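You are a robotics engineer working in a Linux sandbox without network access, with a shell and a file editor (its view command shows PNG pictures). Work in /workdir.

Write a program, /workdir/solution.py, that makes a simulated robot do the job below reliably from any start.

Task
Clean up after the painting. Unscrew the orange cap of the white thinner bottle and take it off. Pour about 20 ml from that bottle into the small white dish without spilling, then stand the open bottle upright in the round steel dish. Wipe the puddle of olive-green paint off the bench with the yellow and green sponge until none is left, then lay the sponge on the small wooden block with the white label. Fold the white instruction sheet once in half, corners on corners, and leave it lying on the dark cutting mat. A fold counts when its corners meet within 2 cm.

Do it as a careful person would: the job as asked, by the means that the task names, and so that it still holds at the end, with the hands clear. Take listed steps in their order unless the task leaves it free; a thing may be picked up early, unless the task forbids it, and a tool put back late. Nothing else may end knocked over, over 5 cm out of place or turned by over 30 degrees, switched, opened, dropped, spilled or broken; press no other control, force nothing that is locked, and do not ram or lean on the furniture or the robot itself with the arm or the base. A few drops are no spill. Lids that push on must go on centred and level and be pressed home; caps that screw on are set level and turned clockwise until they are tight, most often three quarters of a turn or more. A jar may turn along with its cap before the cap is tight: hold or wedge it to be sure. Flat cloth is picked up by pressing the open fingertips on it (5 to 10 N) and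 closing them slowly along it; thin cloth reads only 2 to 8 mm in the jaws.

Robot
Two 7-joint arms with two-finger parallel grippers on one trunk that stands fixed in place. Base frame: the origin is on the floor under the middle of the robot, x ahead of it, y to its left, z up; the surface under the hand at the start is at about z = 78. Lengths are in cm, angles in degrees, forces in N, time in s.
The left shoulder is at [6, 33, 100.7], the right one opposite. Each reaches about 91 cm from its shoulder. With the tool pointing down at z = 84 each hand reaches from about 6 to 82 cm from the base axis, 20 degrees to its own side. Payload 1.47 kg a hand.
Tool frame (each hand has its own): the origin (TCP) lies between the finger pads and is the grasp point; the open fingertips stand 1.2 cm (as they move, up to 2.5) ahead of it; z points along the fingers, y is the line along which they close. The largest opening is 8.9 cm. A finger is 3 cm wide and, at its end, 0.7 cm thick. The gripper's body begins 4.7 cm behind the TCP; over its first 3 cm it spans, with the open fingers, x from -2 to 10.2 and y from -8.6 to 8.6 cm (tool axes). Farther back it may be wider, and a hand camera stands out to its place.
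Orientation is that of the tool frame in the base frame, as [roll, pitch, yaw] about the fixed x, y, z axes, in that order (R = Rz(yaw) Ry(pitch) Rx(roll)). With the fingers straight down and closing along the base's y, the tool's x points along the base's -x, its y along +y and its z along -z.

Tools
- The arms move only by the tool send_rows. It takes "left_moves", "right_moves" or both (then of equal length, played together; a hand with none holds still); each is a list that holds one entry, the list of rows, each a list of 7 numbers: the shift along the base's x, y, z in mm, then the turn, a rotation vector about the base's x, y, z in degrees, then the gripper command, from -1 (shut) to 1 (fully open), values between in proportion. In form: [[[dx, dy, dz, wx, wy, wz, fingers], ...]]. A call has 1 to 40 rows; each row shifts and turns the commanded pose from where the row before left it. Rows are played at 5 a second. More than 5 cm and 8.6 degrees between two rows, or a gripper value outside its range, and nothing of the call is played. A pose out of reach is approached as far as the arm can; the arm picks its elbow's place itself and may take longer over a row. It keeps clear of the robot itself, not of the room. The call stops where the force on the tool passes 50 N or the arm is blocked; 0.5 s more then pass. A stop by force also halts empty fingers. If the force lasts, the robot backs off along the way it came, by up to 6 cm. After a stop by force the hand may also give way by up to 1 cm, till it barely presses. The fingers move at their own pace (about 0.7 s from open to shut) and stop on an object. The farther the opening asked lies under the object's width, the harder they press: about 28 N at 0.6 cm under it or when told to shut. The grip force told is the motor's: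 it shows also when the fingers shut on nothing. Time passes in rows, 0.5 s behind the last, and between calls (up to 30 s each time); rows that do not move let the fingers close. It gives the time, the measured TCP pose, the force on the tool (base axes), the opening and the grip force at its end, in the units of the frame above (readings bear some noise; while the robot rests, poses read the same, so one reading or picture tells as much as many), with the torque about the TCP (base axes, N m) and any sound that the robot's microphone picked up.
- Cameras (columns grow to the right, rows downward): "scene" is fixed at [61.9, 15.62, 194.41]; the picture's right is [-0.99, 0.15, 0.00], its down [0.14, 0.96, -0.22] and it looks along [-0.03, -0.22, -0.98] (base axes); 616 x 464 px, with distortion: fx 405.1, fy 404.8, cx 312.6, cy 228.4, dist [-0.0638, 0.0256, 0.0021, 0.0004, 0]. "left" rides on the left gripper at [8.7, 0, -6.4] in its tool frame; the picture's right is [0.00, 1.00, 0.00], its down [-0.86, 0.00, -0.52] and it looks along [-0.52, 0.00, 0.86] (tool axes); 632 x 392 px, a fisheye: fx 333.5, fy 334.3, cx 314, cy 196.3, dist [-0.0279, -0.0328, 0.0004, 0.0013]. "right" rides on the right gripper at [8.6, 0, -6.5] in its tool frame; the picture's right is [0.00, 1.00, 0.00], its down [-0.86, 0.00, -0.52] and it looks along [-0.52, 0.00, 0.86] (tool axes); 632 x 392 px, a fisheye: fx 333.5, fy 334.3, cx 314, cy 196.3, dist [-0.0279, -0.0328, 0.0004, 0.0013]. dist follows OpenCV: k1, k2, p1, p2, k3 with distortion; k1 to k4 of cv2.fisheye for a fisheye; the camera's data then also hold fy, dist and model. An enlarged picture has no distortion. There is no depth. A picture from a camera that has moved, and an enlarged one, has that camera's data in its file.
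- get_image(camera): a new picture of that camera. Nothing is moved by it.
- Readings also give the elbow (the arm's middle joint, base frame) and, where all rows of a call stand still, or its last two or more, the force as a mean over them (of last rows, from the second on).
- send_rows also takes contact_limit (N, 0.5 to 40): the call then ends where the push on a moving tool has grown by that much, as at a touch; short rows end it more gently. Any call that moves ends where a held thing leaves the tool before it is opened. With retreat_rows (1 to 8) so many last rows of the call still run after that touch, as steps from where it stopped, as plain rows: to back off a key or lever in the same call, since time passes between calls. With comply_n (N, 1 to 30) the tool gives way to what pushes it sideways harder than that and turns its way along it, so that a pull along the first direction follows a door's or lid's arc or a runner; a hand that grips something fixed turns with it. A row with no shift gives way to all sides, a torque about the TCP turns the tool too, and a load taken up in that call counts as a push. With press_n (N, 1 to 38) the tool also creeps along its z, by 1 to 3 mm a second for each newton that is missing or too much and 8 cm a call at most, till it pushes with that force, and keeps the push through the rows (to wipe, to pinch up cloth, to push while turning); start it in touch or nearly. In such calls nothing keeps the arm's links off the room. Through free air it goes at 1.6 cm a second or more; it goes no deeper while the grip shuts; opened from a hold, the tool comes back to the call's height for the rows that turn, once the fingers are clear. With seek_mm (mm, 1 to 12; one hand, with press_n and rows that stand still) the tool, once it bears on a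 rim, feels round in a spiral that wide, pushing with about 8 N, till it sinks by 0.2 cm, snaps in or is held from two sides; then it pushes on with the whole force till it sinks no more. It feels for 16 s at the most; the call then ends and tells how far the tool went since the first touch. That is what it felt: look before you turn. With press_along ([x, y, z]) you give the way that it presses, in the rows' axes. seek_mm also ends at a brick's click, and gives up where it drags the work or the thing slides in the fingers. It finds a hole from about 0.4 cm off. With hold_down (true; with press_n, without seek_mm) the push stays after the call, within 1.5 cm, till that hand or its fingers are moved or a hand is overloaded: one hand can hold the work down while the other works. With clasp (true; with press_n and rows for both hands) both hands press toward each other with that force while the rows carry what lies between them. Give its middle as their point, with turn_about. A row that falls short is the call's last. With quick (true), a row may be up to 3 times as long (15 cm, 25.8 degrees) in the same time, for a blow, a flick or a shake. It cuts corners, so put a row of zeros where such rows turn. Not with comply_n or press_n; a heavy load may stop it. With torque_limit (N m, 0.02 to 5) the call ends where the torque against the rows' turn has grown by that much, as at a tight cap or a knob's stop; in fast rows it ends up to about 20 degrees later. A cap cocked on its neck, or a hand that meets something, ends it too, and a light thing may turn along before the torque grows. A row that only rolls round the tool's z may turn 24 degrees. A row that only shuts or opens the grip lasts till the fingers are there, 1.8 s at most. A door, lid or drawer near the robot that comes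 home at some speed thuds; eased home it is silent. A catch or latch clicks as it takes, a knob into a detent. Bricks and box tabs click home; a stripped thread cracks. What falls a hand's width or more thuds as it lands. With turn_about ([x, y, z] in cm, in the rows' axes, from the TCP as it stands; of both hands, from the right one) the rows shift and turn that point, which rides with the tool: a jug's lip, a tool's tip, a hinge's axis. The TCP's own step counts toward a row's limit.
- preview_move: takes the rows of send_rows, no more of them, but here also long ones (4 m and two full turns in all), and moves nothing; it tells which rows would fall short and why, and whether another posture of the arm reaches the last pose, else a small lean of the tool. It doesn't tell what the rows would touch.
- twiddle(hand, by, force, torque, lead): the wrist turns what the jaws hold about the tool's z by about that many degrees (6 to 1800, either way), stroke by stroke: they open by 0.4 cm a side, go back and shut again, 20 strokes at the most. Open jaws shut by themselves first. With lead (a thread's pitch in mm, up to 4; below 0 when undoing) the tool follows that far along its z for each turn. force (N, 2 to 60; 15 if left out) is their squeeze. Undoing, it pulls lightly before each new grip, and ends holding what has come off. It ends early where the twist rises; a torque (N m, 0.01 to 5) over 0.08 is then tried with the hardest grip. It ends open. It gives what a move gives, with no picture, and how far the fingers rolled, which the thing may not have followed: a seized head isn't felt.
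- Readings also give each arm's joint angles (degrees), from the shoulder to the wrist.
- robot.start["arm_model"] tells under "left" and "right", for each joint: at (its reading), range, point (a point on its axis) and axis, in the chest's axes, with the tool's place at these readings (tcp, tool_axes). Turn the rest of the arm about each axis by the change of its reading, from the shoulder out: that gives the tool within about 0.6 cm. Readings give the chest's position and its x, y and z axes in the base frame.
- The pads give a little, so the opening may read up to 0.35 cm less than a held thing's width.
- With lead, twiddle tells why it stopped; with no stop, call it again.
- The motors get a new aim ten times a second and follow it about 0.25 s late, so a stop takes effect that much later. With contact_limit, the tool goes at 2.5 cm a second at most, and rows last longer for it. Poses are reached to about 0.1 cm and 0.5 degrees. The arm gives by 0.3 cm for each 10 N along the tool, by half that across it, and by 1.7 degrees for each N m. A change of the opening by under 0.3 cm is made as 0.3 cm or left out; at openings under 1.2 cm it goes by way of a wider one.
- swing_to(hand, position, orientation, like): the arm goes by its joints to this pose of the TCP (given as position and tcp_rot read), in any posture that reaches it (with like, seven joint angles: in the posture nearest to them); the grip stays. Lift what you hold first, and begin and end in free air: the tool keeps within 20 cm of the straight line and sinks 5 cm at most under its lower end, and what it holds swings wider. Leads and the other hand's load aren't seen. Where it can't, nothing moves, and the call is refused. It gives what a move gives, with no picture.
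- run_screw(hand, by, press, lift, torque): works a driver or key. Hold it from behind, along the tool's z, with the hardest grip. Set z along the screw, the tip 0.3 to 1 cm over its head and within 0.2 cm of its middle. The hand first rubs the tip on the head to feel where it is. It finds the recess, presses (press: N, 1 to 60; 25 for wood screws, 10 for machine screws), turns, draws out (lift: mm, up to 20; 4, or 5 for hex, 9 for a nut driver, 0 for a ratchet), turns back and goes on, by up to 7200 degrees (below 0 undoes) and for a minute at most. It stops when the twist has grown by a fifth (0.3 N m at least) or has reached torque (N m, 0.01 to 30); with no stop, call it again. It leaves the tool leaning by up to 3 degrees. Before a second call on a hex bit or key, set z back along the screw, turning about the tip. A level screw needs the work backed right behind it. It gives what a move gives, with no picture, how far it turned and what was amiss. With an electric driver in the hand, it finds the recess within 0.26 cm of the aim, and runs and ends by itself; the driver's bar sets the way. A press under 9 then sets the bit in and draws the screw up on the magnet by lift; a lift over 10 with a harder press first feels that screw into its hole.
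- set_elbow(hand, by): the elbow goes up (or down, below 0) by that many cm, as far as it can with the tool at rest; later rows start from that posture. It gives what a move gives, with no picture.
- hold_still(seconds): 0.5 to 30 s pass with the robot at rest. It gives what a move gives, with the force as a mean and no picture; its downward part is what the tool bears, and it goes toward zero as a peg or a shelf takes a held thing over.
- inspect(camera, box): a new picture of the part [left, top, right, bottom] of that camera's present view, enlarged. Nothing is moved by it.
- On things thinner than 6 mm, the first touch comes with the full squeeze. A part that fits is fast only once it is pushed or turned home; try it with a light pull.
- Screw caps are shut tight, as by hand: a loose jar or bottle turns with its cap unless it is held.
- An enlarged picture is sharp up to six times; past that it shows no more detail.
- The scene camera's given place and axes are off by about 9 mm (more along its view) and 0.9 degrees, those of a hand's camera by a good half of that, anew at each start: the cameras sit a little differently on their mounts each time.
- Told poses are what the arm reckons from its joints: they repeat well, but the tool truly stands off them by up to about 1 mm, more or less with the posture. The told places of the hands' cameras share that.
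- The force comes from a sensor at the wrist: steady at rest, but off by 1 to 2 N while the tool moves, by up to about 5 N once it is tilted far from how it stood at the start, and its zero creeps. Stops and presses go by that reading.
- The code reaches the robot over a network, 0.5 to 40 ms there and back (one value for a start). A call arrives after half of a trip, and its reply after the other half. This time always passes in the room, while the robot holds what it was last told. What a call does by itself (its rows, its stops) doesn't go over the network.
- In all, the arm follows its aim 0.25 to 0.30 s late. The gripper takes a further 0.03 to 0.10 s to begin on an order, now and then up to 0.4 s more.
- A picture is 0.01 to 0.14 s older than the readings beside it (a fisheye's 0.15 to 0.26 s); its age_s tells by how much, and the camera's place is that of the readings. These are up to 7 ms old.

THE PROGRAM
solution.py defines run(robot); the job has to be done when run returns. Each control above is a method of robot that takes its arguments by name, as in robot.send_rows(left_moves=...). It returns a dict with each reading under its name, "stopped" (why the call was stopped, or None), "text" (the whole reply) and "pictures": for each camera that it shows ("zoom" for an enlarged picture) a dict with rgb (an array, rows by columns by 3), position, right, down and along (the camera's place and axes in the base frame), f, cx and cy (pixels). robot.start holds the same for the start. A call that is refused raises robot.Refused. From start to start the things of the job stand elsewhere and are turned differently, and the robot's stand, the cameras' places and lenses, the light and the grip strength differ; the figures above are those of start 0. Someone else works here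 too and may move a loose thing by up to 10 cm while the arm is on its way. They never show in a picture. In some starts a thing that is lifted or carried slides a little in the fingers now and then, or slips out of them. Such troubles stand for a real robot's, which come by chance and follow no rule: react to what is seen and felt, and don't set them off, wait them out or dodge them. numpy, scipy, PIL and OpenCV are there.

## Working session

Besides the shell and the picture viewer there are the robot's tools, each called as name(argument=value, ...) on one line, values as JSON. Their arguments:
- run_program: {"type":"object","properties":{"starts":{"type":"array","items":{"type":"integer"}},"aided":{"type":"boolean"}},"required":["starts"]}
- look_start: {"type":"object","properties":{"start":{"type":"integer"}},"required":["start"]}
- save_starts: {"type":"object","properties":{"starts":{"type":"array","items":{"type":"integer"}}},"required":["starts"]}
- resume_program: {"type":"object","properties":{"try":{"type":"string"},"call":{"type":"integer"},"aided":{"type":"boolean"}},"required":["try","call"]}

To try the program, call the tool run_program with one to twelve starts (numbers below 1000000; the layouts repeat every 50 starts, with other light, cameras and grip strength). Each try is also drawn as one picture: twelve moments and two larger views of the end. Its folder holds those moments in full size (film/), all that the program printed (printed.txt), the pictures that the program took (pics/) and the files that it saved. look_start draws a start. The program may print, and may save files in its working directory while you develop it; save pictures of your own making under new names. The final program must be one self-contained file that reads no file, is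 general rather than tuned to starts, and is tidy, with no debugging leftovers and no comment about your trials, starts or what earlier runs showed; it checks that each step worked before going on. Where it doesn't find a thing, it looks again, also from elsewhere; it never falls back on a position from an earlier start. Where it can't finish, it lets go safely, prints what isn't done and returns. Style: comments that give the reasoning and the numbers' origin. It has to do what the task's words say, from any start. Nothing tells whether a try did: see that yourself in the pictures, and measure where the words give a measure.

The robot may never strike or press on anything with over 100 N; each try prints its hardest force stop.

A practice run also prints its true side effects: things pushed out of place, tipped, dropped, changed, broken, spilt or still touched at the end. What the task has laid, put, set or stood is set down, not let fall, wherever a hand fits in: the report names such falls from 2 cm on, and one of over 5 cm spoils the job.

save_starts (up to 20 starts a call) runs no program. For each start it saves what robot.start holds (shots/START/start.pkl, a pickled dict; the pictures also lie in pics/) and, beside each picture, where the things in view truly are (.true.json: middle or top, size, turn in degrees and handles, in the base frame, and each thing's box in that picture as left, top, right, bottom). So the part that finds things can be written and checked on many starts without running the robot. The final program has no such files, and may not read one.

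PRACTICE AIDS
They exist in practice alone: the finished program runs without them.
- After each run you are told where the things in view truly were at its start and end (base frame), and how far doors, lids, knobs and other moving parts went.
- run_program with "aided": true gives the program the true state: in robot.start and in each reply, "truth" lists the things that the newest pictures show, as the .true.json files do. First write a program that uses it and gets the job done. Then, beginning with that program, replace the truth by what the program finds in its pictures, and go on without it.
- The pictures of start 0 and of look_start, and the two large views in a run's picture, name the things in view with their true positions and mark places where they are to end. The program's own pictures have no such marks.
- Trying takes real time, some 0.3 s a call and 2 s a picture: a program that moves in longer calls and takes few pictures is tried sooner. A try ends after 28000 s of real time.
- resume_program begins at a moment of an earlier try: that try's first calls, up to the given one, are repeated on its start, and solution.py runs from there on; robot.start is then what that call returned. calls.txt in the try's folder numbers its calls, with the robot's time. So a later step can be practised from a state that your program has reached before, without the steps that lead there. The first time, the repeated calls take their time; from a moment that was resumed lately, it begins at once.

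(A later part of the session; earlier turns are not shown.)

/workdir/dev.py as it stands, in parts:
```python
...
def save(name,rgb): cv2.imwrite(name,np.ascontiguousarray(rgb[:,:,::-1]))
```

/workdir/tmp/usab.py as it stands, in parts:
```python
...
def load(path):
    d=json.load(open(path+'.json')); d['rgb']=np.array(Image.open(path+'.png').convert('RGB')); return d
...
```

run_program(starts=[17010,17030,17047,17002,17007,17009,17013,17020,17024,17036,17042,17041])

```text
start 17010: the program ran to its end; ended at 619 s after 312 calls; force stops 0; side effects: none; picture: runs/070_start17010/film.png
truly, at the start (base frame, cm): thinner bottle middle [33.5, -42.2, 83.8], turned 99.0 degrees; white mixing dish middle [35.0, -9.0, 79.1], turned -1.0 degrees; dish top [37.8, 38.1, 79.4], turned 27.0 degrees; sponge middle [35.6, 10.5, 79.6]; wooden display base middle [32.8, -29.8, 78.9], turned 142.0 degrees; instruction sheet middle [65.7, -2.5, 78.3], its own corners [[50.2, 6.8, 78.0], [51.7, -13.9, 78.0], [81.1, -11.8, 78.3], [79.6, 8.9, 78.4]], 100% lying open; cutting mat top [75.3, -1.2, 78.3], turned -90.0 degrees; thinner cap middle [33.5, -42.2, 89.2], turned 99.0 degrees; timer dial middle [57.5, -38.5, 82.8], turned to 0.0 degrees (shut 0.0, open 355.0); kitchen timer middle [57.5, -38.5, 79.7], turned -90.0 degrees; black computer mouse middle [63.0, -26.9, 80.1], turned -87.0 degrees; left mouse button middle [65.3, -25.0, 81.0], turned to -0.0 degrees (shut 0.0, open 2.0); right mouse button middle [65.6, -28.5, 81.0], turned to -0.0 degrees (shut 0.0, open 2.0)
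truly, at the end (base frame, cm): thinner bottle middle [37.4, 38.2, 85.2], turned 32.0 degrees; white mixing dish middle [35.0, -9.0, 79.1], turned -1.0 degrees; dish top [37.8, 38.1, 79.4], turned 27.0 degrees; sponge middle [32.7, -29.8, 81.3]; wooden display base middle [32.8, -29.8, 78.9], turned 142.0 degrees; instruction sheet middle [72.8, -4.5, 78.6], its own corners [[79.3, 6.3, 78.4], [80.5, -14.4, 78.4], [80.5, -14.5, 78.3], [79.5, 6.2, 78.3]], 51% lying open; cutting mat top [75.3, -1.2, 78.3], turned -90.0 degrees; thinner cap middle [42.7, 53.0, 78.7], turned 54.0 degrees; steel parts dish middle [37.8, 38.1, 80.1], turned 27.0 degrees; timer dial middle [57.5, -38.5, 82.8], turned to 0.0 degrees (shut 0.0, open 355.0); wooden stirrer middle [55.7, 55.5, 78.1], turned -88.0 degrees; kitchen timer middle [57.5, -38.5, 79.7], turned -90.0 degrees; yellow paint brush middle [59.2, 54.0, 78.2], turned -96.0 degrees; pencil middle [60.0, -62.5, 78.4], turned -2.0 degrees; tweezer leg middle [53.7, -70.9, 78.4], turned to -0.0 degrees (shut 0.0, open 6.0); steel tweezers middle [54.3, -71.7, 78.4], turned -90.0 degrees
truly, parts that move: timer dial turns from 0 (shut) to 355 (open) degrees: 0 at the start, 0 to 0 on the way, 0 at the end; left mouse button turns from 0 (shut) to 2 (open) degrees: -0 at the start, -0 to -0 on the way, -0 at the end; right mouse button turns from 0 (shut) to 2 (open) degrees: -0 at the start, -0 to -0 on the way, -0 at the end; lamp head turns from -25 (shut) to 45 (open) degrees: 0 at the start, 0 to 0 on the way, 0 at the end; scroll wheel turns from 0 (shut) to 360 (open) degrees: 0 at the start, 0 to 0 on the way, 0 at the end; tweezer leg turns from 0 (shut) to 6 (open) degrees: -0 at the start, -0 to -0 on the way, -0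 at the end; nipper handle turns from 0 (shut) to 18 (open) degrees: -0 at the start, -0 to -0 on the way, -0 at the end
By its level, the white dish holds 19.7 ml.
The job is done.

start 17030: the program ran to its end; ended at 624 s after 323 calls; force stops 0; side effects: none; picture: runs/070_start17030/film.png
truly, at the start (base frame, cm): thinner bottle middle [47.1, -37.5, 83.8], turned 133.0 degrees; white mixing dish middle [41.4, -11.1, 79.1], turned 176.0 degrees; dish top [37.6, 32.4, 79.4], turned 118.0 degrees; sponge middle [44.5, 13.7, 79.6]; wooden display base middle [28.8, -32.6, 78.9], turned 110.0 degrees; instruction sheet middle [65.7, -2.5, 78.3], its own corners [[50.2, 6.8, 78.0], [51.7, -13.9, 78.0], [81.1, -11.8, 78.3], [79.6, 8.9, 78.4]], 100% lying open; cutting mat top [75.3, -1.2, 78.3], turned -90.0 degrees; thinner cap middle [47.1, -37.5, 89.2], turned 133.0 degrees; timer dial middle [57.5, -38.5, 82.8], turned to 0.0 degrees (shut 0.0, open 355.0); kitchen timer middle [57.5, -38.5, 79.7], turned -90.0 degrees; steel parts dish middle [37.6, 32.4, 80.1], turned 118.0 degrees; black computer mouse middle [63.0, -26.9, 80.1], turned -87.0 degrees; left mouse button middle [65.3, -25.0, 81.0], turned to -0.0 degrees (shut 0.0, open 2.0); right mouse button middle [65.6, -28.5, 81.0], turned to -0.0 degrees (shut 0.0, open 2.0)
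truly, at the end (base frame, cm): thinner bottle middle [37.3, 32.4, 85.2], turned 50.0 degrees; white mixing dish middle [41.4, -11.1, 79.1], turned 176.0 degrees; dish top [37.6, 32.4, 79.4], turned 118.0 degrees; sponge middle [28.7, -32.7, 81.3]; wooden display base middle [28.8, -32.6, 78.9], turned 110.0 degrees; instruction sheet middle [71.9, -4.5, 78.5], its own corners [[78.1, 6.5, 78.4], [79.9, -14.2, 78.6], [79.8, -14.4, 78.3], [78.2, 6.3, 78.3]], 52% lying open; cutting mat top [75.3, -1.2, 78.3], turned -90.0 degrees; thinner cap middle [40.0, 48.1, 78.7], turned 82.0 degrees; steel parts dish middle [37.6, 32.4, 80.1], turned 118.0 degrees; timer dial middle [57.5, -38.5, 82.8], turned to 0.0 degrees (shut 0.0, open 355.0); wooden stirrer middle [55.7, 55.5, 78.1], turned -88.0 degrees; kitchen timer middle [57.5, -38.5, 79.7], turned -90.0 degrees; yellow paint brush middle [59.2, 54.0, 78.2], turned -96.0 degrees; pencil middle [60.0, -62.5, 78.4], turned -2.0 degrees; tweezer leg middle [53.7, -70.9, 78.4], turned to -0.0 degrees (shut 0.0, open 6.0); steel tweezers middle [54.3, -71.7, 78.4], turned -90.0 degrees
truly, parts that move: timer dial turns from 0 (shut) to 355 (open) degrees: 0 at the start, 0 to 0 on the way, 0 at the end; left mouse button turns from 0 (shut) to 2 (open) degrees: -0 at the start, -0 to -0 on the way, -0 at the end; right mouse button turns from 0 (shut) to 2 (open) degrees: -0 at the start, -0 to -0 on the way, -0 at the end; lamp head turns from -25 (shut) to 45 (open) degrees: 0 at the start, 0 to 0 on the way, 0 at the end; scroll wheel turns from 0 (shut) to 360 (open) degrees: 0 at the start, 0 to 0 on the way, 0 at the end; tweezer leg turns from 0 (shut) to 6 (open) degrees: -0 at the start, -0 to -0 on the way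, -0 at the end; nipper handle turns from 0 (shut) to 18 (open) degrees: -0 at the start, -0 to -0 on the way, -0 at the end
By its level, the white dish holds 19.2 ml.
The job is done.

start 17047: the program ran to its end; ended at 659 s after 335 calls; force stops 0; side effects: none; picture: runs/070_start17047/film.png
truly, at the start (base frame, cm): thinner bottle middle [45.3, -31.7, 83.8], turned -128.0 degrees; white mixing dish middle [37.2, -17.5, 79.1], turned 88.0 degrees; dish top [42.8, 19.2, 79.4], turned 166.0 degrees; sponge middle [41.8, 39.1, 79.6]; wooden display base middle [37.9, -44.6, 78.9], turned 60.0 degrees; instruction sheet middle [65.7, 2.5, 78.3], its own corners [[50.2, 11.8, 78.0], [51.7, -8.9, 78.0], [81.1, -6.8, 78.3], [79.6, 13.9, 78.4]], 100% lying open; cutting mat top [75.3, 3.8, 78.3], turned -90.0 degrees; thinner cap middle [45.3, -31.7, 89.2], turned -128.0 degrees; timer dial middle [57.5, -33.5, 82.8], turned to 0.0 degrees (shut 0.0, open 355.0); kitchen timer middle [57.5, -33.5, 79.7], turned -90.0 degrees; steel parts dish middle [42.8, 19.2, 80.1], turned 166.0 degrees; black computer mouse middle [63.0, -21.9, 80.1], turned -87.0 degrees; right mouse button middle [65.6, -23.5, 81.0], turned to -0.0 degrees (shut 0.0, open 2.0); left mouse button middle [65.3, -20.0, 81.0], turned to -0.0 degrees (shut 0.0, open 2.0); curved black tubing middle [65.0, 18.8, 78.4]; pencil middle [60.0, -57.5, 78.4], turned -2.0 degrees
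truly, at the end (base frame, cm): thinner bottle middle [42.6, 19.1, 85.2], turned 128.0 degrees; white mixing dish middle [37.2, -17.5, 79.1], turned 88.0 degrees; dish top [42.8, 19.2, 79.4], turned 166.0 degrees; sponge middle [37.7, -44.6, 81.3]; wooden display base middle [37.9, -44.6, 78.9], turned 60.0 degrees; instruction sheet middle [71.8, 0.6, 78.7], its own corners [[77.9, 11.6, 78.6], [79.6, -9.1, 78.4], [79.7, -9.4, 78.3], [78.3, 11.4, 78.4]], 52% lying open; cutting mat top [75.3, 3.8, 78.3], turned -90.0 degrees; thinner cap middle [49.4, 53.5, 78.7], turned 169.0 degrees; timer dial middle [57.5, -33.5, 82.8], turned to 0.0 degrees (shut 0.0, open 355.0); wooden stirrer middle [55.7, 60.5, 78.1], turned -88.0 degrees; tweezer leg middle [53.7, -65.9, 78.4], turned to -0.0 degrees (shut 0.0, open 6.0); steel tweezers middle [54.3, -66.7, 78.4], turned -90.0 degrees; pencil middle [60.0, -57.5, 78.4], turned -2.0 degrees; yellow paint brush middle [59.2, 59.0, 78.2], turned -96.0 degrees; kitchen timer middle [57.5, -33.5, 79.7], turned -90.0 degrees; lamp head middle [74.0, 46.8, 117.3], turned to 0.0 degrees (shut -25.0, open 45.0)
truly, parts that move: timer dial turns from 0 (shut) to 355 (open) degrees: 0 at the start, 0 to 0 on the way, 0 at the end; right mouse button turns from 0 (shut) to 2 (open) degrees: -0 at the start, -0 to -0 on the way, -0 at the end; left mouse button turns from 0 (shut) to 2 (open) degrees: -0 at the start, -0 to -0 on the way, -0 at the end; nipper handle turns from 0 (shut) to 18 (open) degrees: -0 at the start, -0 to -0 on the way, -0 at the end; lamp head turns from -25 (shut) to 45 (open) degrees: 0 at the start, 0 to 0 on the way, 0 at the end; scroll wheel turns from 0 (shut) to 360 (open) degrees: 0 at the start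, 0 to 0 on the way, 0 at the end; tweezer leg turns from 0 (shut) to 6 (open) degrees: -0 at the start, -0 to -0 on the way, -0 at the end
By its level, the white dish holds 19.4 ml.
The job is done.

start 17002: the program ran to its end; ended at 619 s after 312 calls; force stops 0; side effects: none; picture: runs/070_start17002/film.png
truly, at the start (base frame, cm): thinner bottle middle [35.0, -14.1, 83.8], turned 107.0 degrees; white mixing dish middle [31.5, 2.5, 79.1], turned 33.0 degrees; dish top [53.1, 35.6, 79.4], turned 154.0 degrees; sponge middle [40.3, 26.0, 79.6]; wooden display base middle [34.3, -33.2, 78.9], turned -143.0 degrees; instruction sheet middle [70.7, 2.5, 78.3], its own corners [[55.2, 11.8, 78.0], [56.7, -8.9, 78.0], [86.1, -6.8, 78.3], [84.6, 13.9, 78.4]], 100% lying open; cutting mat top [80.3, 3.8, 78.3], turned -90.0 degrees; thinner cap middle [35.0, -14.1, 89.2], turned 107.0 degrees; timer dial middle [62.5, -33.5, 82.8], turned to 0.0 degrees (shut 0.0, open 355.0); kitchen timer middle [62.5, -33.5, 79.7], turned -90.0 degrees; black computer mouse middle [68.0, -21.9, 80.1], turned -87.0 degrees; left mouse button middle [70.3, -20.0, 81.0], turned to -0.0 degrees (shut 0.0, open 2.0); right mouse button middle [70.6, -23.5, 81.0], turned to -0.0 degrees (shut 0.0, open 2.0); steel parts dish middle [53.1, 35.6, 80.1], turned 154.0 degrees
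truly, at the end (base frame, cm): thinner bottle middle [53.0, 35.7, 85.2], turned -10.0 degrees; white mixing dish middle [31.5, 2.5, 79.1], turned 33.0 degrees; dish top [53.1, 35.6, 79.4], turned 154.0 degrees; sponge middle [34.3, -33.3, 81.3]; wooden display base middle [34.3, -33.2, 78.9], turned -143.0 degrees; instruction sheet middle [74.7, 0.2, 78.7], its own corners [[81.0, 11.1, 78.6], [82.5, -9.7, 78.4], [82.6, -9.8, 78.3], [81.2, 11.0, 78.4]], 51% lying open; cutting mat top [80.3, 3.8, 78.3], turned -90.0 degrees; thinner cap middle [39.1, 44.8, 78.7], turned 2.0 degrees; steel parts dish middle [53.1, 35.6, 80.1], turned 154.0 degrees; wooden stirrer middle [60.7, 60.5, 78.1], turned -88.0 degrees; timer dial middle [62.5, -33.5, 82.8], turned to 0.0 degrees (shut 0.0, open 355.0); tweezer leg middle [58.7, -65.9, 78.4], turned to -0.0 degrees (shut 0.0, open 6.0); steel tweezers middle [59.3, -66.7, 78.4], turned -90.0 degrees; pencil middle [65.0, -57.5, 78.4], turned -2.0 degrees; kitchen timer middle [62.5, -33.5, 79.7], turned -90.0 degrees; yellow paint brush middle [64.2, 59.0, 78.2], turned -96.0 degrees
truly, parts that move: timer dial turns from 0 (shut) to 355 (open) degrees: 0 at the start, 0 to 0 on the way, 0 at the end; left mouse button turns from 0 (shut) to 2 (open) degrees: -0 at the start, -0 to -0 on the way, -0 at the end; right mouse button turns from 0 (shut) to 2 (open) degrees: -0 at the start, -0 to -0 on the way, -0 at the end; scroll wheel turns from 0 (shut) to 360 (open) degrees: 0 at the start, 0 to 0 on the way, 0 at the end; tweezer leg turns from 0 (shut) to 6 (open) degrees: -0 at the start, -0 to -0 on the way, -0 at the end; lamp head turns from -25 (shut) to 45 (open) degrees: 0 at the start, 0 to 0 on the way, 0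 at the end; nipper handle turns from 0 (shut) to 18 (open) degrees: -0 at the start, -0 to -0 on the way, -0 at the end
By its level, the white dish holds 19.2 ml.
The job is done.

start 17007: the program ran to its end; ended at 618 s after 308 calls; force stops 0; side effects: none; picture: runs/070_start17007/film.png
truly, at the start (base frame, cm): thinner bottle middle [46.7, -12.8, 83.8], turned -21.0 degrees; white mixing dish middle [34.4, -8.8, 79.1], turned -75.0 degrees; dish top [45.3, 27.9, 79.4], turned -88.0 degrees; sponge middle [27.1, 33.3, 79.6]; wooden display base middle [33.9, -24.2, 78.9], turned -65.0 degrees; instruction sheet middle [65.7, 2.5, 78.3], its own corners [[50.2, 11.8, 78.0], [51.7, -8.9, 78.0], [81.1, -6.8, 78.3], [79.6, 13.9, 78.4]], 100% lying open; cutting mat top [75.3, 3.8, 78.3], turned -90.0 degrees; thinner cap middle [46.7, -12.8, 89.2], turned -21.0 degrees; steel parts dish middle [45.3, 27.9, 80.1], turned -88.0 degrees; timer dial middle [57.5, -33.5, 82.8], turned to 0.0 degrees (shut 0.0, open 355.0); black computer mouse middle [63.0, -21.9, 80.1], turned -87.0 degrees; left mouse button middle [65.3, -20.0, 81.0], turned to -0.0 degrees (shut 0.0, open 2.0); kitchen timer middle [57.5, -33.5, 79.7], turned -90.0 degrees; right mouse button middle [65.6, -23.5, 81.0], turned to -0.0 degrees (shut 0.0, open 2.0); curved black tubing middle [65.0, 18.8, 78.4]; narrow sprue middle [69.8, 25.7, 78.7], turned -90.0 degrees
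truly, at the end (base frame, cm): thinner bottle middle [45.0, 28.0, 85.2], turned -148.0 degrees; white mixing dish middle [34.4, -8.8, 79.1], turned -75.0 degrees; dish top [45.3, 27.9, 79.4], turned -88.0 degrees; sponge middle [33.8, -24.3, 81.3]; wooden display base middle [33.9, -24.2, 78.9], turned -65.0 degrees; instruction sheet middle [71.9, 0.2, 78.6], its own corners [[78.2, 11.2, 78.4], [79.8, -9.6, 78.4], [79.8, -9.6, 78.3], [78.4, 11.1, 78.3]], 51% lying open; cutting mat top [75.3, 3.8, 78.3], turned -90.0 degrees; thinner cap middle [40.0, 44.5, 78.7], turned -126.0 degrees; steel parts dish middle [45.3, 27.9, 80.1], turned -88.0 degrees; timer dial middle [57.5, -33.5, 82.8], turned to 0.0 degrees (shut 0.0, open 355.0); wooden stirrer middle [55.7, 60.5, 78.1], turned -88.0 degrees; tweezer leg middle [53.7, -65.9, 78.4], turned to -0.0 degrees (shut 0.0, open 6.0); steel tweezers middle [54.3, -66.7, 78.4], turned -90.0 degrees; pencil middle [60.0, -57.5, 78.4], turned -2.0 degrees; yellow paint brush middle [59.2, 59.0, 78.2], turned -96.0 degrees; kitchen timer middle [57.5, -33.5, 79.7], turned -90.0 degrees
truly, parts that move: timer dial turns from 0 (shut) to 355 (open) degrees: 0 at the start, 0 to 0 on the way, 0 at the end; left mouse button turns from 0 (shut) to 2 (open) degrees: -0 at the start, -0 to -0 on the way, -0 at the end; right mouse button turns from 0 (shut) to 2 (open) degrees: -0 at the start, -0 to -0 on the way, -0 at the end; nipper handle turns from 0 (shut) to 18 (open) degrees: -0 at the start, -0 to -0 on the way, -0 at the end; lamp head turns from -25 (shut) to 45 (open) degrees: 0 at the start, 0 to 0 on the way, 0 at the end; scroll wheel turns from 0 (shut) to 360 (open) degrees: 0 at the start, 0 to 0 on the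 way, 0 at the end; tweezer leg turns from 0 (shut) to 6 (open) degrees: -0 at the start, -0 to -0 on the way, -0 at the end
By its level, the white dish holds 21.0 ml.
The job is done.

start 17009: the program ran to its end; ended at 672 s after 338 calls; force stops 0; side effects: none; picture: runs/070_start17009/film.png
truly, at the start (base frame, cm): thinner bottle middle [46.7, -39.6, 83.8], turned -74.0 degrees; white mixing dish middle [47.3, -19.6, 79.1], turned 164.0 degrees; dish top [37.8, 14.2, 79.4], turned -175.0 degrees; sponge middle [25.4, 32.1, 79.6]; wooden display base middle [28.9, -46.2, 78.9], turned -73.0 degrees; instruction sheet middle [65.7, -2.5, 78.3], its own corners [[50.2, 6.8, 78.0], [51.7, -13.9, 78.0], [81.1, -11.8, 78.3], [79.6, 8.9, 78.4]], 100% lying open; cutting mat top [75.3, -1.2, 78.3], turned -90.0 degrees; thinner cap middle [46.7, -39.6, 89.2], turned -74.0 degrees; timer dial middle [57.5, -38.5, 82.8], turned to 0.0 degrees (shut 0.0, open 355.0); kitchen timer middle [57.5, -38.5, 79.7], turned -90.0 degrees; steel parts dish middle [37.8, 14.2, 80.1], turned -175.0 degrees; right mouse button middle [65.6, -28.5, 81.0], turned to -0.0 degrees (shut 0.0, open 2.0); black computer mouse middle [63.0, -26.9, 80.1], turned -87.0 degrees; left mouse button middle [65.3, -25.0, 81.0], turned to -0.0 degrees (shut 0.0, open 2.0); pencil middle [60.0, -62.5, 78.4], turned -2.0 degrees; tweezer leg middle [53.7, -70.9, 78.4], turned to -0.0 degrees (shut 0.0, open 6.0)
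truly, at the end (base frame, cm): thinner bottle middle [37.6, 14.1, 85.2], turned -179.0 degrees; white mixing dish middle [47.3, -19.6, 79.1], turned 164.0 degrees; dish top [37.8, 14.2, 79.4], turned -175.0 degrees; sponge middle [29.1, -46.0, 81.3]; wooden display base middle [28.9, -46.2, 78.9], turned -73.0 degrees; instruction sheet middle [71.8, -4.4, 78.6], its own corners [[77.9, 6.6, 78.6], [79.8, -14.1, 78.4], [79.9, -14.1, 78.3], [78.1, 6.6, 78.4]], 52% lying open; cutting mat top [75.3, -1.2, 78.3], turned -90.0 degrees; thinner cap middle [40.0, 44.8, 78.7], turned -135.0 degrees; timer dial middle [57.5, -38.5, 82.8], turned to 0.0 degrees (shut 0.0, open 355.0); wooden stirrer middle [55.7, 55.5, 78.1], turned -88.0 degrees; kitchen timer middle [57.5, -38.5, 79.7], turned -90.0 degrees; yellow paint brush middle [59.2, 54.0, 78.2], turned -96.0 degrees; pencil middle [60.0, -62.5, 78.4], turned -2.0 degrees; tweezer leg middle [53.7, -70.9, 78.4], turned to -0.0 degrees (shut 0.0, open 6.0); steel tweezers middle [54.3, -71.7, 78.4], turned -90.0 degrees; blue paint brush middle [63.1, 56.5, 78.3], turned -85.0 degrees
truly, parts that move: timer dial turns from 0 (shut) to 355 (open) degrees: 0 at the start, 0 to 0 on the way, 0 at the end; right mouse button turns from 0 (shut) to 2 (open) degrees: -0 at the start, -0 to -0 on the way, -0 at the end; left mouse button turns from 0 (shut) to 2 (open) degrees: -0 at the start, -0 to -0 on the way, -0 at the end; tweezer leg turns from 0 (shut) to 6 (open) degrees: -0 at the start, -0 to -0 on the way, -0 at the end; scroll wheel turns from 0 (shut) to 360 (open) degrees: 0 at the start, 0 to 0 on the way, 0 at the end; nipper handle turns from 0 (shut) to 18 (open) degrees: -0 at the start, -0 to -0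 on the way, -0 at the end
By its level, the white dish holds 20.5 ml.
The job is done.

start 17013: the program ran to its end; ended at 610 s after 314 calls; force stops 0; side effects: none; picture: runs/070_start17013/film.png
truly, at the start (base frame, cm): thinner bottle middle [43.0, -40.4, 83.8], turned -86.0 degrees; white mixing dish middle [43.8, -29.8, 79.1], turned 137.0 degrees; dish top [39.5, 42.4, 79.4], turned 180.0 degrees; sponge middle [30.9, 27.0, 79.6]; wooden display base middle [32.2, -28.9, 78.9], turned -174.0 degrees; instruction sheet middle [65.7, 2.5, 78.3], its own corners [[50.2, 11.8, 78.0], [51.7, -8.9, 78.0], [81.1, -6.8, 78.3], [79.6, 13.9, 78.4]], 100% lying open; cutting mat top [75.3, 3.8, 78.3], turned -90.0 degrees; thinner cap middle [43.0, -40.4, 89.2], turned -86.0 degrees; timer dial middle [57.5, -33.5, 82.8], turned to 0.0 degrees (shut 0.0, open 355.0); kitchen timer middle [57.5, -33.5, 79.7], turned -90.0 degrees; black computer mouse middle [63.0, -21.9, 80.1], turned -87.0 degrees; right mouse button middle [65.6, -23.5, 81.0], turned to -0.0 degrees (shut 0.0, open 2.0); left mouse button middle [65.3, -20.0, 81.0], turned to -0.0 degrees (shut 0.0, open 2.0); curved black tubing middle [65.0, 18.8, 78.4]; nipper handle middle [75.9, -21.9, 78.7], turned to -0.0 degrees (shut 0.0, open 18.0); blue sprue nippers middle [75.9, -18.1, 78.7], turned -90.0 degrees
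truly, at the end (base frame, cm): thinner bottle middle [39.4, 42.3, 85.2], turned -143.0 degrees; white mixing dish middle [43.8, -29.8, 79.1], turned 137.0 degrees; dish top [39.5, 42.4, 79.4], turned 180.0 degrees; sponge middle [32.2, -29.0, 81.3]; wooden display base middle [32.2, -28.9, 78.9], turned -174.0 degrees; instruction sheet middle [72.0, 0.2, 78.7], its own corners [[78.4, 11.0, 78.6], [79.7, -9.7, 78.4], [79.8, -9.7, 78.3], [78.4, 11.1, 78.4]], 51% lying open; cutting mat top [75.3, 3.8, 78.3], turned -90.0 degrees; steel parts dish middle [39.5, 42.4, 80.1], turned 180.0 degrees; thinner cap middle [52.5, 44.8, 78.7], turned -143.0 degrees; timer dial middle [57.5, -33.5, 82.8], turned to 0.0 degrees (shut 0.0, open 355.0); wooden stirrer middle [55.7, 60.5, 78.1], turned -88.0 degrees; tweezer leg middle [53.7, -65.9, 78.4], turned to -0.0 degrees (shut 0.0, open 6.0); steel tweezers middle [54.3, -66.7, 78.4], turned -90.0 degrees; pencil middle [60.0, -57.5, 78.4], turned -2.0 degrees; yellow paint brush middle [59.2, 59.0, 78.2], turned -96.0 degrees; kitchen timer middle [57.5, -33.5, 79.7], turned -90.0 degrees
truly, parts that move: timer dial turns from 0 (shut) to 355 (open) degrees: 0 at the start, 0 to 0 on the way, 0 at the end; right mouse button turns from 0 (shut) to 2 (open) degrees: -0 at the start, -0 to -0 on the way, -0 at the end; left mouse button turns from 0 (shut) to 2 (open) degrees: -0 at the start, -0 to -0 on the way, -0 at the end; nipper handle turns from 0 (shut) to 18 (open) degrees: -0 at the start, -0 to -0 on the way, -0 at the end; lamp head turns from -25 (shut) to 45 (open) degrees: 0 at the start, 0 to 0 on the way, 0 at the end; scroll wheel turns from 0 (shut) to 360 (open) degrees: 0 at the start, 0 to 0 on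 the way, 0 at the end; tweezer leg turns from 0 (shut) to 6 (open) degrees: -0 at the start, -0 to -0 on the way, -0 at the end
By its level, the white dish holds 20.5 ml.
The job is done.

start 17020: the program ran to its end; ended at 541 s after 280 calls; force stops 0; side effects: none; picture: runs/070_start17020/film.png
truly, at the start (base frame, cm): thinner bottle middle [26.7, -17.4, 83.8], turned -39.0 degrees; white mixing dish middle [26.4, 4.2, 79.1], turned -12.0 degrees; dish top [31.5, 45.0, 79.4], turned -66.0 degrees; sponge middle [28.8, 19.9, 79.6]; wooden display base middle [37.8, -35.7, 78.9], turned -86.0 degrees; instruction sheet middle [65.7, 7.5, 78.3], its own corners [[50.2, 16.8, 78.0], [51.7, -3.9, 78.0], [81.1, -1.8, 78.3], [79.6, 18.9, 78.4]], 100% lying open; cutting mat top [75.3, 8.8, 78.3], turned -90.0 degrees; thinner cap middle [26.7, -17.4, 89.2], turned -39.0 degrees; timer dial middle [57.5, -28.5, 82.8], turned to 0.0 degrees (shut 0.0, open 355.0); black computer mouse middle [63.0, -16.9, 80.1], turned -87.0 degrees; left mouse button middle [65.3, -15.0, 81.0], turned to -0.0 degrees (shut 0.0, open 2.0); kitchen timer middle [57.5, -28.5, 79.7], turned -90.0 degrees; right mouse button middle [65.6, -18.5, 81.0], turned to -0.0 degrees (shut 0.0, open 2.0); curved black tubing middle [65.0, 23.9, 78.4]; blue sprue nippers middle [75.9, -13.1, 78.7], turned -90.0 degrees; narrow sprue middle [69.8, 30.7, 78.7], turned -90.0 degrees
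truly, at the end (base frame, cm): thinner bottle middle [31.1, 44.9, 85.2], turned -134.0 degrees; white mixing dish middle [26.4, 4.2, 79.1], turned -12.0 degrees; dish top [31.5, 45.0, 79.4], turned -66.0 degrees; sponge middle [37.9, -35.6, 81.3]; wooden display base middle [37.8, -35.7, 78.9], turned -86.0 degrees; instruction sheet middle [72.0, 5.4, 78.6], its own corners [[78.3, 16.3, 78.6], [79.8, -4.4, 78.4], [79.8, -4.6, 78.3], [78.6, 16.2, 78.4]], 52% lying open; cutting mat top [75.3, 8.8, 78.3], turned -90.0 degrees; steel parts dish middle [31.5, 45.0, 80.1], turned -66.0 degrees; thinner cap middle [45.1, 45.0, 78.7], turned -144.0 degrees; tweezer leg middle [53.7, -60.9, 78.4], turned to -0.0 degrees (shut 0.0, open 6.0); steel tweezers middle [54.3, -61.7, 78.4], turned -90.0 degrees; pencil middle [60.0, -52.5, 78.4], turned -2.0 degrees; wooden stirrer middle [55.7, 65.5, 78.1], turned -88.0 degrees; timer dial middle [57.5, -28.5, 82.8], turned to 0.0 degrees (shut 0.0, open 355.0); lamp head middle [74.0, 51.8, 117.3], turned to 0.0 degrees (shut -25.0, open 45.0); yellow paint brush middle [59.2, 64.1, 78.2], turned -96.0 degrees
truly, parts that move: timer dial turns from 0 (shut) to 355 (open) degrees: 0 at the start, 0 to 0 on the way, 0 at the end; left mouse button turns from 0 (shut) to 2 (open) degrees: -0 at the start, -0 to -0 on the way, -0 at the end; right mouse button turns from 0 (shut) to 2 (open) degrees: -0 at the start, -0 to -0 on the way, -0 at the end; nipper handle turns from 0 (shut) to 18 (open) degrees: -0 at the start, -0 to -0 on the way, -0 at the end; lamp head turns from -25 (shut) to 45 (open) degrees: 0 at the start, 0 to 0 on the way, 0 at the end; scroll wheel turns from 0 (shut) to 360 (open) degrees: 0 at the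 start, 0 to 0 on the way, 0 at the end; tweezer leg turns from 0 (shut) to 6 (open) degrees: -0 at the start, -0 to -0 on the way, -0 at the end
By its level, the white dish holds 20.5 ml.
The job is done.

start 17024: the program ran to its end; ended at 714 s after 346 calls; force stops 0; side effects: none; picture: runs/070_start17024/film.png
truly, at the start (base frame, cm): thinner bottle middle [40.1, -41.2, 83.8], turned -6.0 degrees; white mixing dish middle [45.4, -27.0, 79.1], turned 75.0 degrees; dish top [27.6, 33.2, 79.4], turned 86.0 degrees; sponge middle [42.8, 39.1, 79.6]; wooden display base middle [30.6, -39.9, 78.9], turned -2.0 degrees; instruction sheet middle [65.7, -2.5, 78.3], its own corners [[50.2, 6.8, 78.0], [51.7, -13.9, 78.0], [81.1, -11.8, 78.3], [79.6, 8.9, 78.4]], 100% lying open; cutting mat top [75.3, -1.2, 78.3], turned -90.0 degrees; thinner cap middle [40.1, -41.2, 89.2], turned -6.0 degrees; timer dial middle [57.5, -38.5, 82.8], turned to 0.0 degrees (shut 0.0, open 355.0); kitchen timer middle [57.5, -38.5, 79.7], turned -90.0 degrees; curved black tubing middle [65.0, 13.8, 78.4]; black computer mouse middle [63.0, -26.9, 80.1], turned -87.0 degrees; steel parts dish middle [27.6, 33.2, 80.1], turned 86.0 degrees; left mouse button middle [65.3, -25.0, 81.0], turned to -0.0 degrees (shut 0.0, open 2.0); right mouse button middle [65.6, -28.5, 81.0], turned to -0.0 degrees (shut 0.0, open 2.0)
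truly, at the end (base frame, cm): thinner bottle middle [27.3, 33.3, 85.2], turned -81.0 degrees; white mixing dish middle [45.4, -27.0, 79.1], turned 75.0 degrees; sponge middle [30.6, -39.7, 81.3]; wooden display base middle [30.6, -39.9, 78.9], turned -2.0 degrees; instruction sheet middle [71.7, -4.7, 78.7], its own corners [[77.8, 6.3, 78.6], [79.6, -14.4, 78.4], [79.7, -14.4, 78.3], [78.0, 6.3, 78.4]], 52% lying open; cutting mat top [75.3, -1.2, 78.3], turned -90.0 degrees; thinner cap middle [34.0, 49.5, 78.7], turned -49.0 degrees; steel parts dish middle [27.6, 33.2, 80.1], turned 86.0 degrees; timer dial middle [57.5, -38.5, 82.8], turned to 0.0 degrees (shut 0.0, open 355.0); wooden stirrer middle [55.7, 55.5, 78.1], turned -88.0 degrees; kitchen timer middle [57.5, -38.5, 79.7], turned -90.0 degrees; yellow paint brush middle [59.2, 54.0, 78.2], turned -96.0 degrees; pencil middle [60.0, -62.5, 78.4], turned -2.0 degrees; tweezer leg middle [53.7, -70.9, 78.4], turned to -0.0 degrees (shut 0.0, open 6.0); steel tweezers middle [54.3, -71.7, 78.4], turned -90.0 degrees; blue paint brush middle [63.1, 56.5, 78.3], turned -85.0 degrees
truly, parts that move: timer dial turns from 0 (shut) to 355 (open) degrees: 0 at the start, 0 to 0 on the way, 0 at the end; left mouse button turns from 0 (shut) to 2 (open) degrees: -0 at the start, -0 to -0 on the way, -0 at the end; right mouse button turns from 0 (shut) to 2 (open) degrees: -0 at the start, -0 to -0 on the way, -0 at the end; scroll wheel turns from 0 (shut) to 360 (open) degrees: 0 at the start, 0 to 0 on the way, 0 at the end; tweezer leg turns from 0 (shut) to 6 (open) degrees: -0 at the start, -0 to -0 on the way, -0 at the end; nipper handle turns from 0 (shut) to 18 (open) degrees: -0 at the start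, -0 to -0 on the way, -0 at the end
By its level, the white dish holds 19.2 ml.
The job is done.

start 17036: the program ran to its end; ended at 595 s after 306 calls; force stops 0; side effects: none; picture: runs/070_start17036/film.png
truly, at the start (base frame, cm): thinner bottle middle [46.7, 3.1, 83.8], turned 52.0 degrees; white mixing dish middle [26.5, -25.4, 79.1], turned 135.0 degrees; dish top [39.3, 23.8, 79.4], turned 3.0 degrees; sponge middle [38.3, 41.2, 79.6]; wooden display base middle [41.5, -18.3, 78.9], turned 120.0 degrees; instruction sheet middle [65.7, 7.5, 78.3], its own corners [[50.2, 16.8, 78.0], [51.7, -3.9, 78.0], [81.1, -1.8, 78.3], [79.7, 18.9, 78.4]], 100% lying open; cutting mat top [75.3, 8.8, 78.3], turned -90.0 degrees; thinner cap middle [46.7, 3.1, 89.2], turned 52.0 degrees; steel parts dish middle [39.3, 23.8, 80.1], turned 3.0 degrees; timer dial middle [57.5, -28.5, 82.8], turned to 0.0 degrees (shut 0.0, open 355.0); black computer mouse middle [63.0, -16.9, 80.1], turned -87.0 degrees; left mouse button middle [65.3, -15.0, 81.0], turned to -0.0 degrees (shut 0.0, open 2.0); kitchen timer middle [57.5, -28.5, 79.7], turned -90.0 degrees; right mouse button middle [65.6, -18.5, 81.0], turned to -0.0 degrees (shut 0.0, open 2.0)
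truly, at the end (base frame, cm): thinner bottle middle [39.4, 23.9, 85.2], turned -72.0 degrees; white mixing dish middle [26.5, -25.4, 79.1], turned 135.0 degrees; sponge middle [41.3, -18.6, 81.3]; wooden display base middle [41.5, -18.3, 78.9], turned 120.0 degrees; instruction sheet middle [71.9, 5.8, 78.6], its own corners [[78.0, 16.8, 78.5], [80.0, -3.9, 78.4], [80.0, -4.0, 78.3], [78.1, 16.7, 78.4]], 51% lying open; cutting mat top [75.3, 8.8, 78.3], turned -90.0 degrees; thinner cap middle [47.1, 53.2, 78.7], turned -38.0 degrees; tweezer leg middle [53.7, -60.9, 78.4], turned to -0.0 degrees (shut 0.0, open 6.0); steel tweezers middle [54.3, -61.7, 78.4], turned -90.0 degrees; pencil middle [60.0, -52.5, 78.4], turned -2.0 degrees; steel parts dish middle [39.3, 23.8, 80.1], turned 3.0 degrees; wooden stirrer middle [55.7, 65.5, 78.1], turned -88.0 degrees; timer dial middle [57.5, -28.5, 82.8], turned to 0.0 degrees (shut 0.0, open 355.0); lamp head middle [74.0, 51.8, 117.3], turned to 0.0 degrees (shut -25.0, open 45.0); yellow paint brush middle [59.2, 64.0, 78.2], turned -96.0 degrees; kitchen timer middle [57.5, -28.5, 79.7], turned -90.0 degrees
truly, parts that move: timer dial turns from 0 (shut) to 355 (open) degrees: 0 at the start, 0 to 0 on the way, 0 at the end; left mouse button turns from 0 (shut) to 2 (open) degrees: -0 at the start, -0 to -0 on the way, -0 at the end; right mouse button turns from 0 (shut) to 2 (open) degrees: -0 at the start, -0 to -0 on the way, -0 at the end; lamp head turns from -25 (shut) to 45 (open) degrees: 0 at the start, 0 to 0 on the way, 0 at the end; scroll wheel turns from 0 (shut) to 360 (open) degrees: 0 at the start, 0 to 0 on the way, 0 at the end; tweezer leg turns from 0 (shut) to 6 (open) degrees: -0 at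 the start, -0 to -0 on the way, -0 at the end; nipper handle turns from 0 (shut) to 18 (open) degrees: -0 at the start, -0 to -0 on the way, -0 at the end
By its level, the white dish holds 21.3 ml.
The job is done.

start 17042: the program ran to its end; ended at 655 s after 334 calls; force stops 0; side effects: none; picture: runs/070_start17042/film.png
truly, at the start (base frame, cm): thinner bottle middle [33.5, -30.4, 83.8], turned -163.0 degrees; white mixing dish middle [38.7, -4.2, 79.1], turned -102.0 degrees; dish top [38.8, 43.1, 79.4], turned 171.0 degrees; sponge middle [53.7, 38.8, 79.6]; wooden display base middle [37.0, -17.0, 78.9], turned 0.0 degrees; instruction sheet middle [70.7, 7.5, 78.3], its own corners [[55.2, 16.8, 78.0], [56.7, -3.9, 78.0], [86.1, -1.8, 78.3], [84.6, 18.9, 78.4]], 100% lying open; cutting mat top [80.3, 8.8, 78.3], turned -90.0 degrees; thinner cap middle [33.5, -30.4, 89.2], turned -163.0 degrees; timer dial middle [62.5, -28.5, 82.8], turned to 0.0 degrees (shut 0.0, open 355.0); steel parts dish middle [38.8, 43.1, 80.1], turned 171.0 degrees; kitchen timer middle [62.5, -28.5, 79.7], turned -90.0 degrees
truly, at the end (base frame, cm): thinner bottle middle [38.6, 43.1, 85.2], turned 121.0 degrees; white mixing dish middle [38.7, -4.2, 79.1], turned -102.0 degrees; sponge middle [37.0, -16.7, 81.3]; wooden display base middle [37.0, -17.0, 78.9], turned 0.0 degrees; instruction sheet middle [74.8, 5.1, 78.5], its own corners [[81.1, 16.0, 78.4], [82.7, -4.7, 78.4], [82.8, -4.7, 78.3], [81.1, 16.0, 78.4]], 52% lying open; cutting mat top [80.3, 8.8, 78.3], turned -90.0 degrees; steel parts dish middle [38.8, 43.1, 80.1], turned 171.0 degrees; thinner cap middle [52.5, 52.8, 78.7], turned 137.0 degrees; tweezer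 leg middle [58.7, -60.9, 78.4], turned to -0.0 degrees (shut 0.0, open 6.0); steel tweezers middle [59.3, -61.7, 78.4], turned -90.0 degrees; pencil middle [65.0, -52.5, 78.4], turned -2.0 degrees; wooden stirrer middle [60.7, 65.5, 78.1], turned -88.0 degrees; timer dial middle [62.5, -28.5, 82.8], turned to 0.0 degrees (shut 0.0, open 355.0); yellow paint brush middle [64.2, 64.1, 78.2], turned -96.0 degrees
truly, parts that move: timer dial turns from 0 (shut) to 355 (open) degrees: 0 at the start, 0 to 0 on the way, 0 at the end; left mouse button turns from 0 (shut) to 2 (open) degrees: -0 at the start, -0 to -0 on the way, -0 at the end; right mouse button turns from 0 (shut) to 2 (open) degrees: -0 at the start, -0 to -0 on the way, -0 at the end; scroll wheel turns from 0 (shut) to 360 (open) degrees: 0 at the start, 0 to 0 on the way, 0 at the end; tweezer leg turns from 0 (shut) to 6 (open) degrees: -0 at the start, -0 to -0 on the way, -0 at the end; nipper handle turns from 0 (shut) to 18 (open) degrees: -0 at the start, -0 to -0 on the way, -0 at the end; lamp head turns from -25 (shut) to 45 (open) degrees: 0 at the start, 0 to 0 on the way, 0 at the end
By its level, the white dish holds 22.1 ml.
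The job is done.

start 17041: the program ran to its end; ended at 724 s after 371 calls; force stops 0; side effects: none; picture: runs/070_start17041/film.png
truly, at the start (base frame, cm): thinner bottle middle [48.9, -32.2, 83.8], turned 11.0 degrees; white mixing dish middle [45.3, -3.6, 79.1], turned 87.0 degrees; dish top [47.5, 26.0, 79.4], turned -90.0 degrees; sponge middle [34.5, 32.0, 79.6]; wooden display base middle [29.7, -45.1, 78.9], turned -91.0 degrees; instruction sheet middle [65.7, 2.5, 78.3], its own corners [[50.2, 11.8, 78.0], [51.7, -8.9, 78.0], [81.1, -6.8, 78.3], [79.6, 13.9, 78.4]], 100% lying open; cutting mat top [75.3, 3.8, 78.3], turned -90.0 degrees; thinner cap middle [48.9, -32.2, 89.2], turned 11.0 degrees; timer dial middle [57.5, -33.5, 82.8], turned to 0.0 degrees (shut 0.0, open 355.0); kitchen timer middle [57.5, -33.5, 79.7], turned -90.0 degrees; black computer mouse middle [63.0, -21.9, 80.1], turned -87.0 degrees; left mouse button middle [65.3, -20.0, 81.0], turned to -0.0 degrees (shut 0.0, open 2.0); right mouse button middle [65.6, -23.5, 81.0], turned to -0.0 degrees (shut 0.0, open 2.0); steel parts dish middle [47.5, 26.0, 80.1], turned -90.0 degrees; curved black tubing middle [65.0, 18.8, 78.4]; blue sprue nippers middle [75.9, -18.1, 78.7], turned -90.0 degrees
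truly, at the end (base frame, cm): thinner bottle middle [47.5, 25.8, 85.2], turned -90.0 degrees; white mixing dish middle [44.9, -3.8, 79.1], turned 87.0 degrees; dish top [47.5, 26.0, 79.4], turned -90.0 degrees; sponge middle [29.8, -45.2, 81.3]; wooden display base middle [29.7, -45.1, 78.9], turned -91.0 degrees; instruction sheet middle [72.0, 0.6, 78.6], its own corners [[78.5, 11.3, 78.6], [79.7, -9.4, 78.4], [79.7, -9.4, 78.3], [78.6, 11.3, 78.4]], 52% lying open; cutting mat top [75.3, 3.8, 78.3], turned -90.0 degrees; thinner cap middle [40.6, 46.5, 78.7], turned -60.0 degrees; timer dial middle [57.5, -33.5, 82.8], turned to 0.0 degrees (shut 0.0, open 355.0); wooden stirrer middle [55.7, 60.5, 78.1], turned -88.0 degrees; tweezer leg middle [53.7, -65.9, 78.4], turned to -0.0 degrees (shut 0.0, open 6.0); steel tweezers middle [54.3, -66.7, 78.4], turned -90.0 degrees; steel parts dish middle [47.5, 26.0, 80.1], turned -90.0 degrees; pencil middle [60.0, -57.5, 78.4], turned -2.0 degrees; yellow paint brush middle [59.2, 59.0, 78.2], turned -96.0 degrees; kitchen timer middle [57.5, -33.5, 79.7], turned -90.0 degrees
truly, parts that move: timer dial turns from 0 (shut) to 355 (open) degrees: 0 at the start, 0 to 0 on the way, 0 at the end; left mouse button turns from 0 (shut) to 2 (open) degrees: -0 at the start, -0 to -0 on the way, -0 at the end; right mouse button turns from 0 (shut) to 2 (open) degrees: -0 at the start, -0 to -0 on the way, -0 at the end; nipper handle turns from 0 (shut) to 18 (open) degrees: -0 at the start, -0 to -0 on the way, -0 at the end; lamp head turns from -25 (shut) to 45 (open) degrees: 0 at the start, 0 to 0 on the way, 0 at the end; scroll wheel turns from 0 (shut) to 360 (open) degrees: 0 at the start, 0 to 0 on the way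, 0 at the end; tweezer leg turns from 0 (shut) to 6 (open) degrees: -0 at the start, -0 to -0 on the way, -0 at the end
By its level, the white dish holds 20.0 ml.
The job is done.
```

```bash
cd /workdir && cmp solution.py runs/070_start17041/solution.py && echo same && python - <<'E'
import glob,json,numpy as np
from PIL import Image,ImageDraw
runs=sorted(glob.glob('runs/070_start*'))
A=Image.new('RGB',(4*480,3*480)); B=Image.new('RGB',(4*400,3*400))
for i,d in enumerate(runs):
    zs=sorted(glob.glob(d+'/pics/*_zoom.png'))
    looks=[z for z in zs if (lambda c:700<c['f']<800 and abs(c['position'][2]-118)<1)(json.load(open(z[:-4]+'.json')))]
    calls=open(d+'/calls.txt').read()
    print(d,'paint looks',len(looks),'hold_still',calls.count('hold_still'),'twiddle',calls.count('twiddle'),'get_image',calls.count('get_image'))
    im=np.array(Image.open(zs[-1]).convert('RGB')).astype(float); im=np.clip(im*150/np.median(im[...,0]),0,255).astype(np.uint8)
    t=Image.fromarray(im).crop((110,110,522,522)).resize((478,478),Image.LANCZOS); ImageDraw.Draw(t).text((4,4),d[5:],fill='blue'); A.paste(t,(480*(i%4),480*(i//4)))
    cam=json.load(open(d+'/pics/000_scene.json')); im=Image.open(sorted(glob.glob(d+'/film/*.png'))[-1]).convert('RGB')
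    w,h0=Image.open(d+'/pics/000_scene.png').size; s=400/h0
    p=np.array([48,0,78.])-cam['position']; l=[p@np.array(cam[k]) for k in('right','down','along')]
    u=(l[0]/l[2]*cam['f']+cam['cx']-w/2)*s+320; v=(l[1]/l[2]*cam['f']+cam['cy'])*s; h=52/l[2]*cam['f']*s
    c=im.crop((int(u-h),int(v-h),int(u+h),int(v+h))).resize((398,398),Image.LANCZOS); ImageDraw.Draw(c).text((4,4),d[5:],fill='yellow'); B.paste(c,(400*(i%4),400*(i//4)))
A.save('tmp/m1.png'); B.save('tmp/m2.png')
E
```

```text
same
runs/070_start17002 paint looks 3 hold_still 0 twiddle 2 get_image 37
runs/070_start17007 paint looks 3 hold_still 0 twiddle 2 get_image 37
runs/070_start17009 paint looks 3 hold_still 0 twiddle 2 get_image 37
runs/070_start17010 paint looks 3 hold_still 0 twiddle 2 get_image 36
runs/070_start17013 paint looks 3 hold_still 0 twiddle 2 get_image 37
runs/070_start17020 paint looks 2 hold_still 0 twiddle 2 get_image 36
runs/070_start17024 paint looks 3 hold_still 0 twiddle 2 get_image 38
runs/070_start17030 paint looks 3 hold_still 0 twiddle 2 get_image 39
runs/070_start17036 paint looks 2 hold_still 0 twiddle 2 get_image 36
runs/070_start17041 paint looks 3 hold_still 0 twiddle 2 get_image 45
runs/070_start17042 paint looks 3 hold_still 0 twiddle 2 get_image 38
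runs/070_start17047 paint looks 3 hold_still 0 twiddle 2 get_image 37
```

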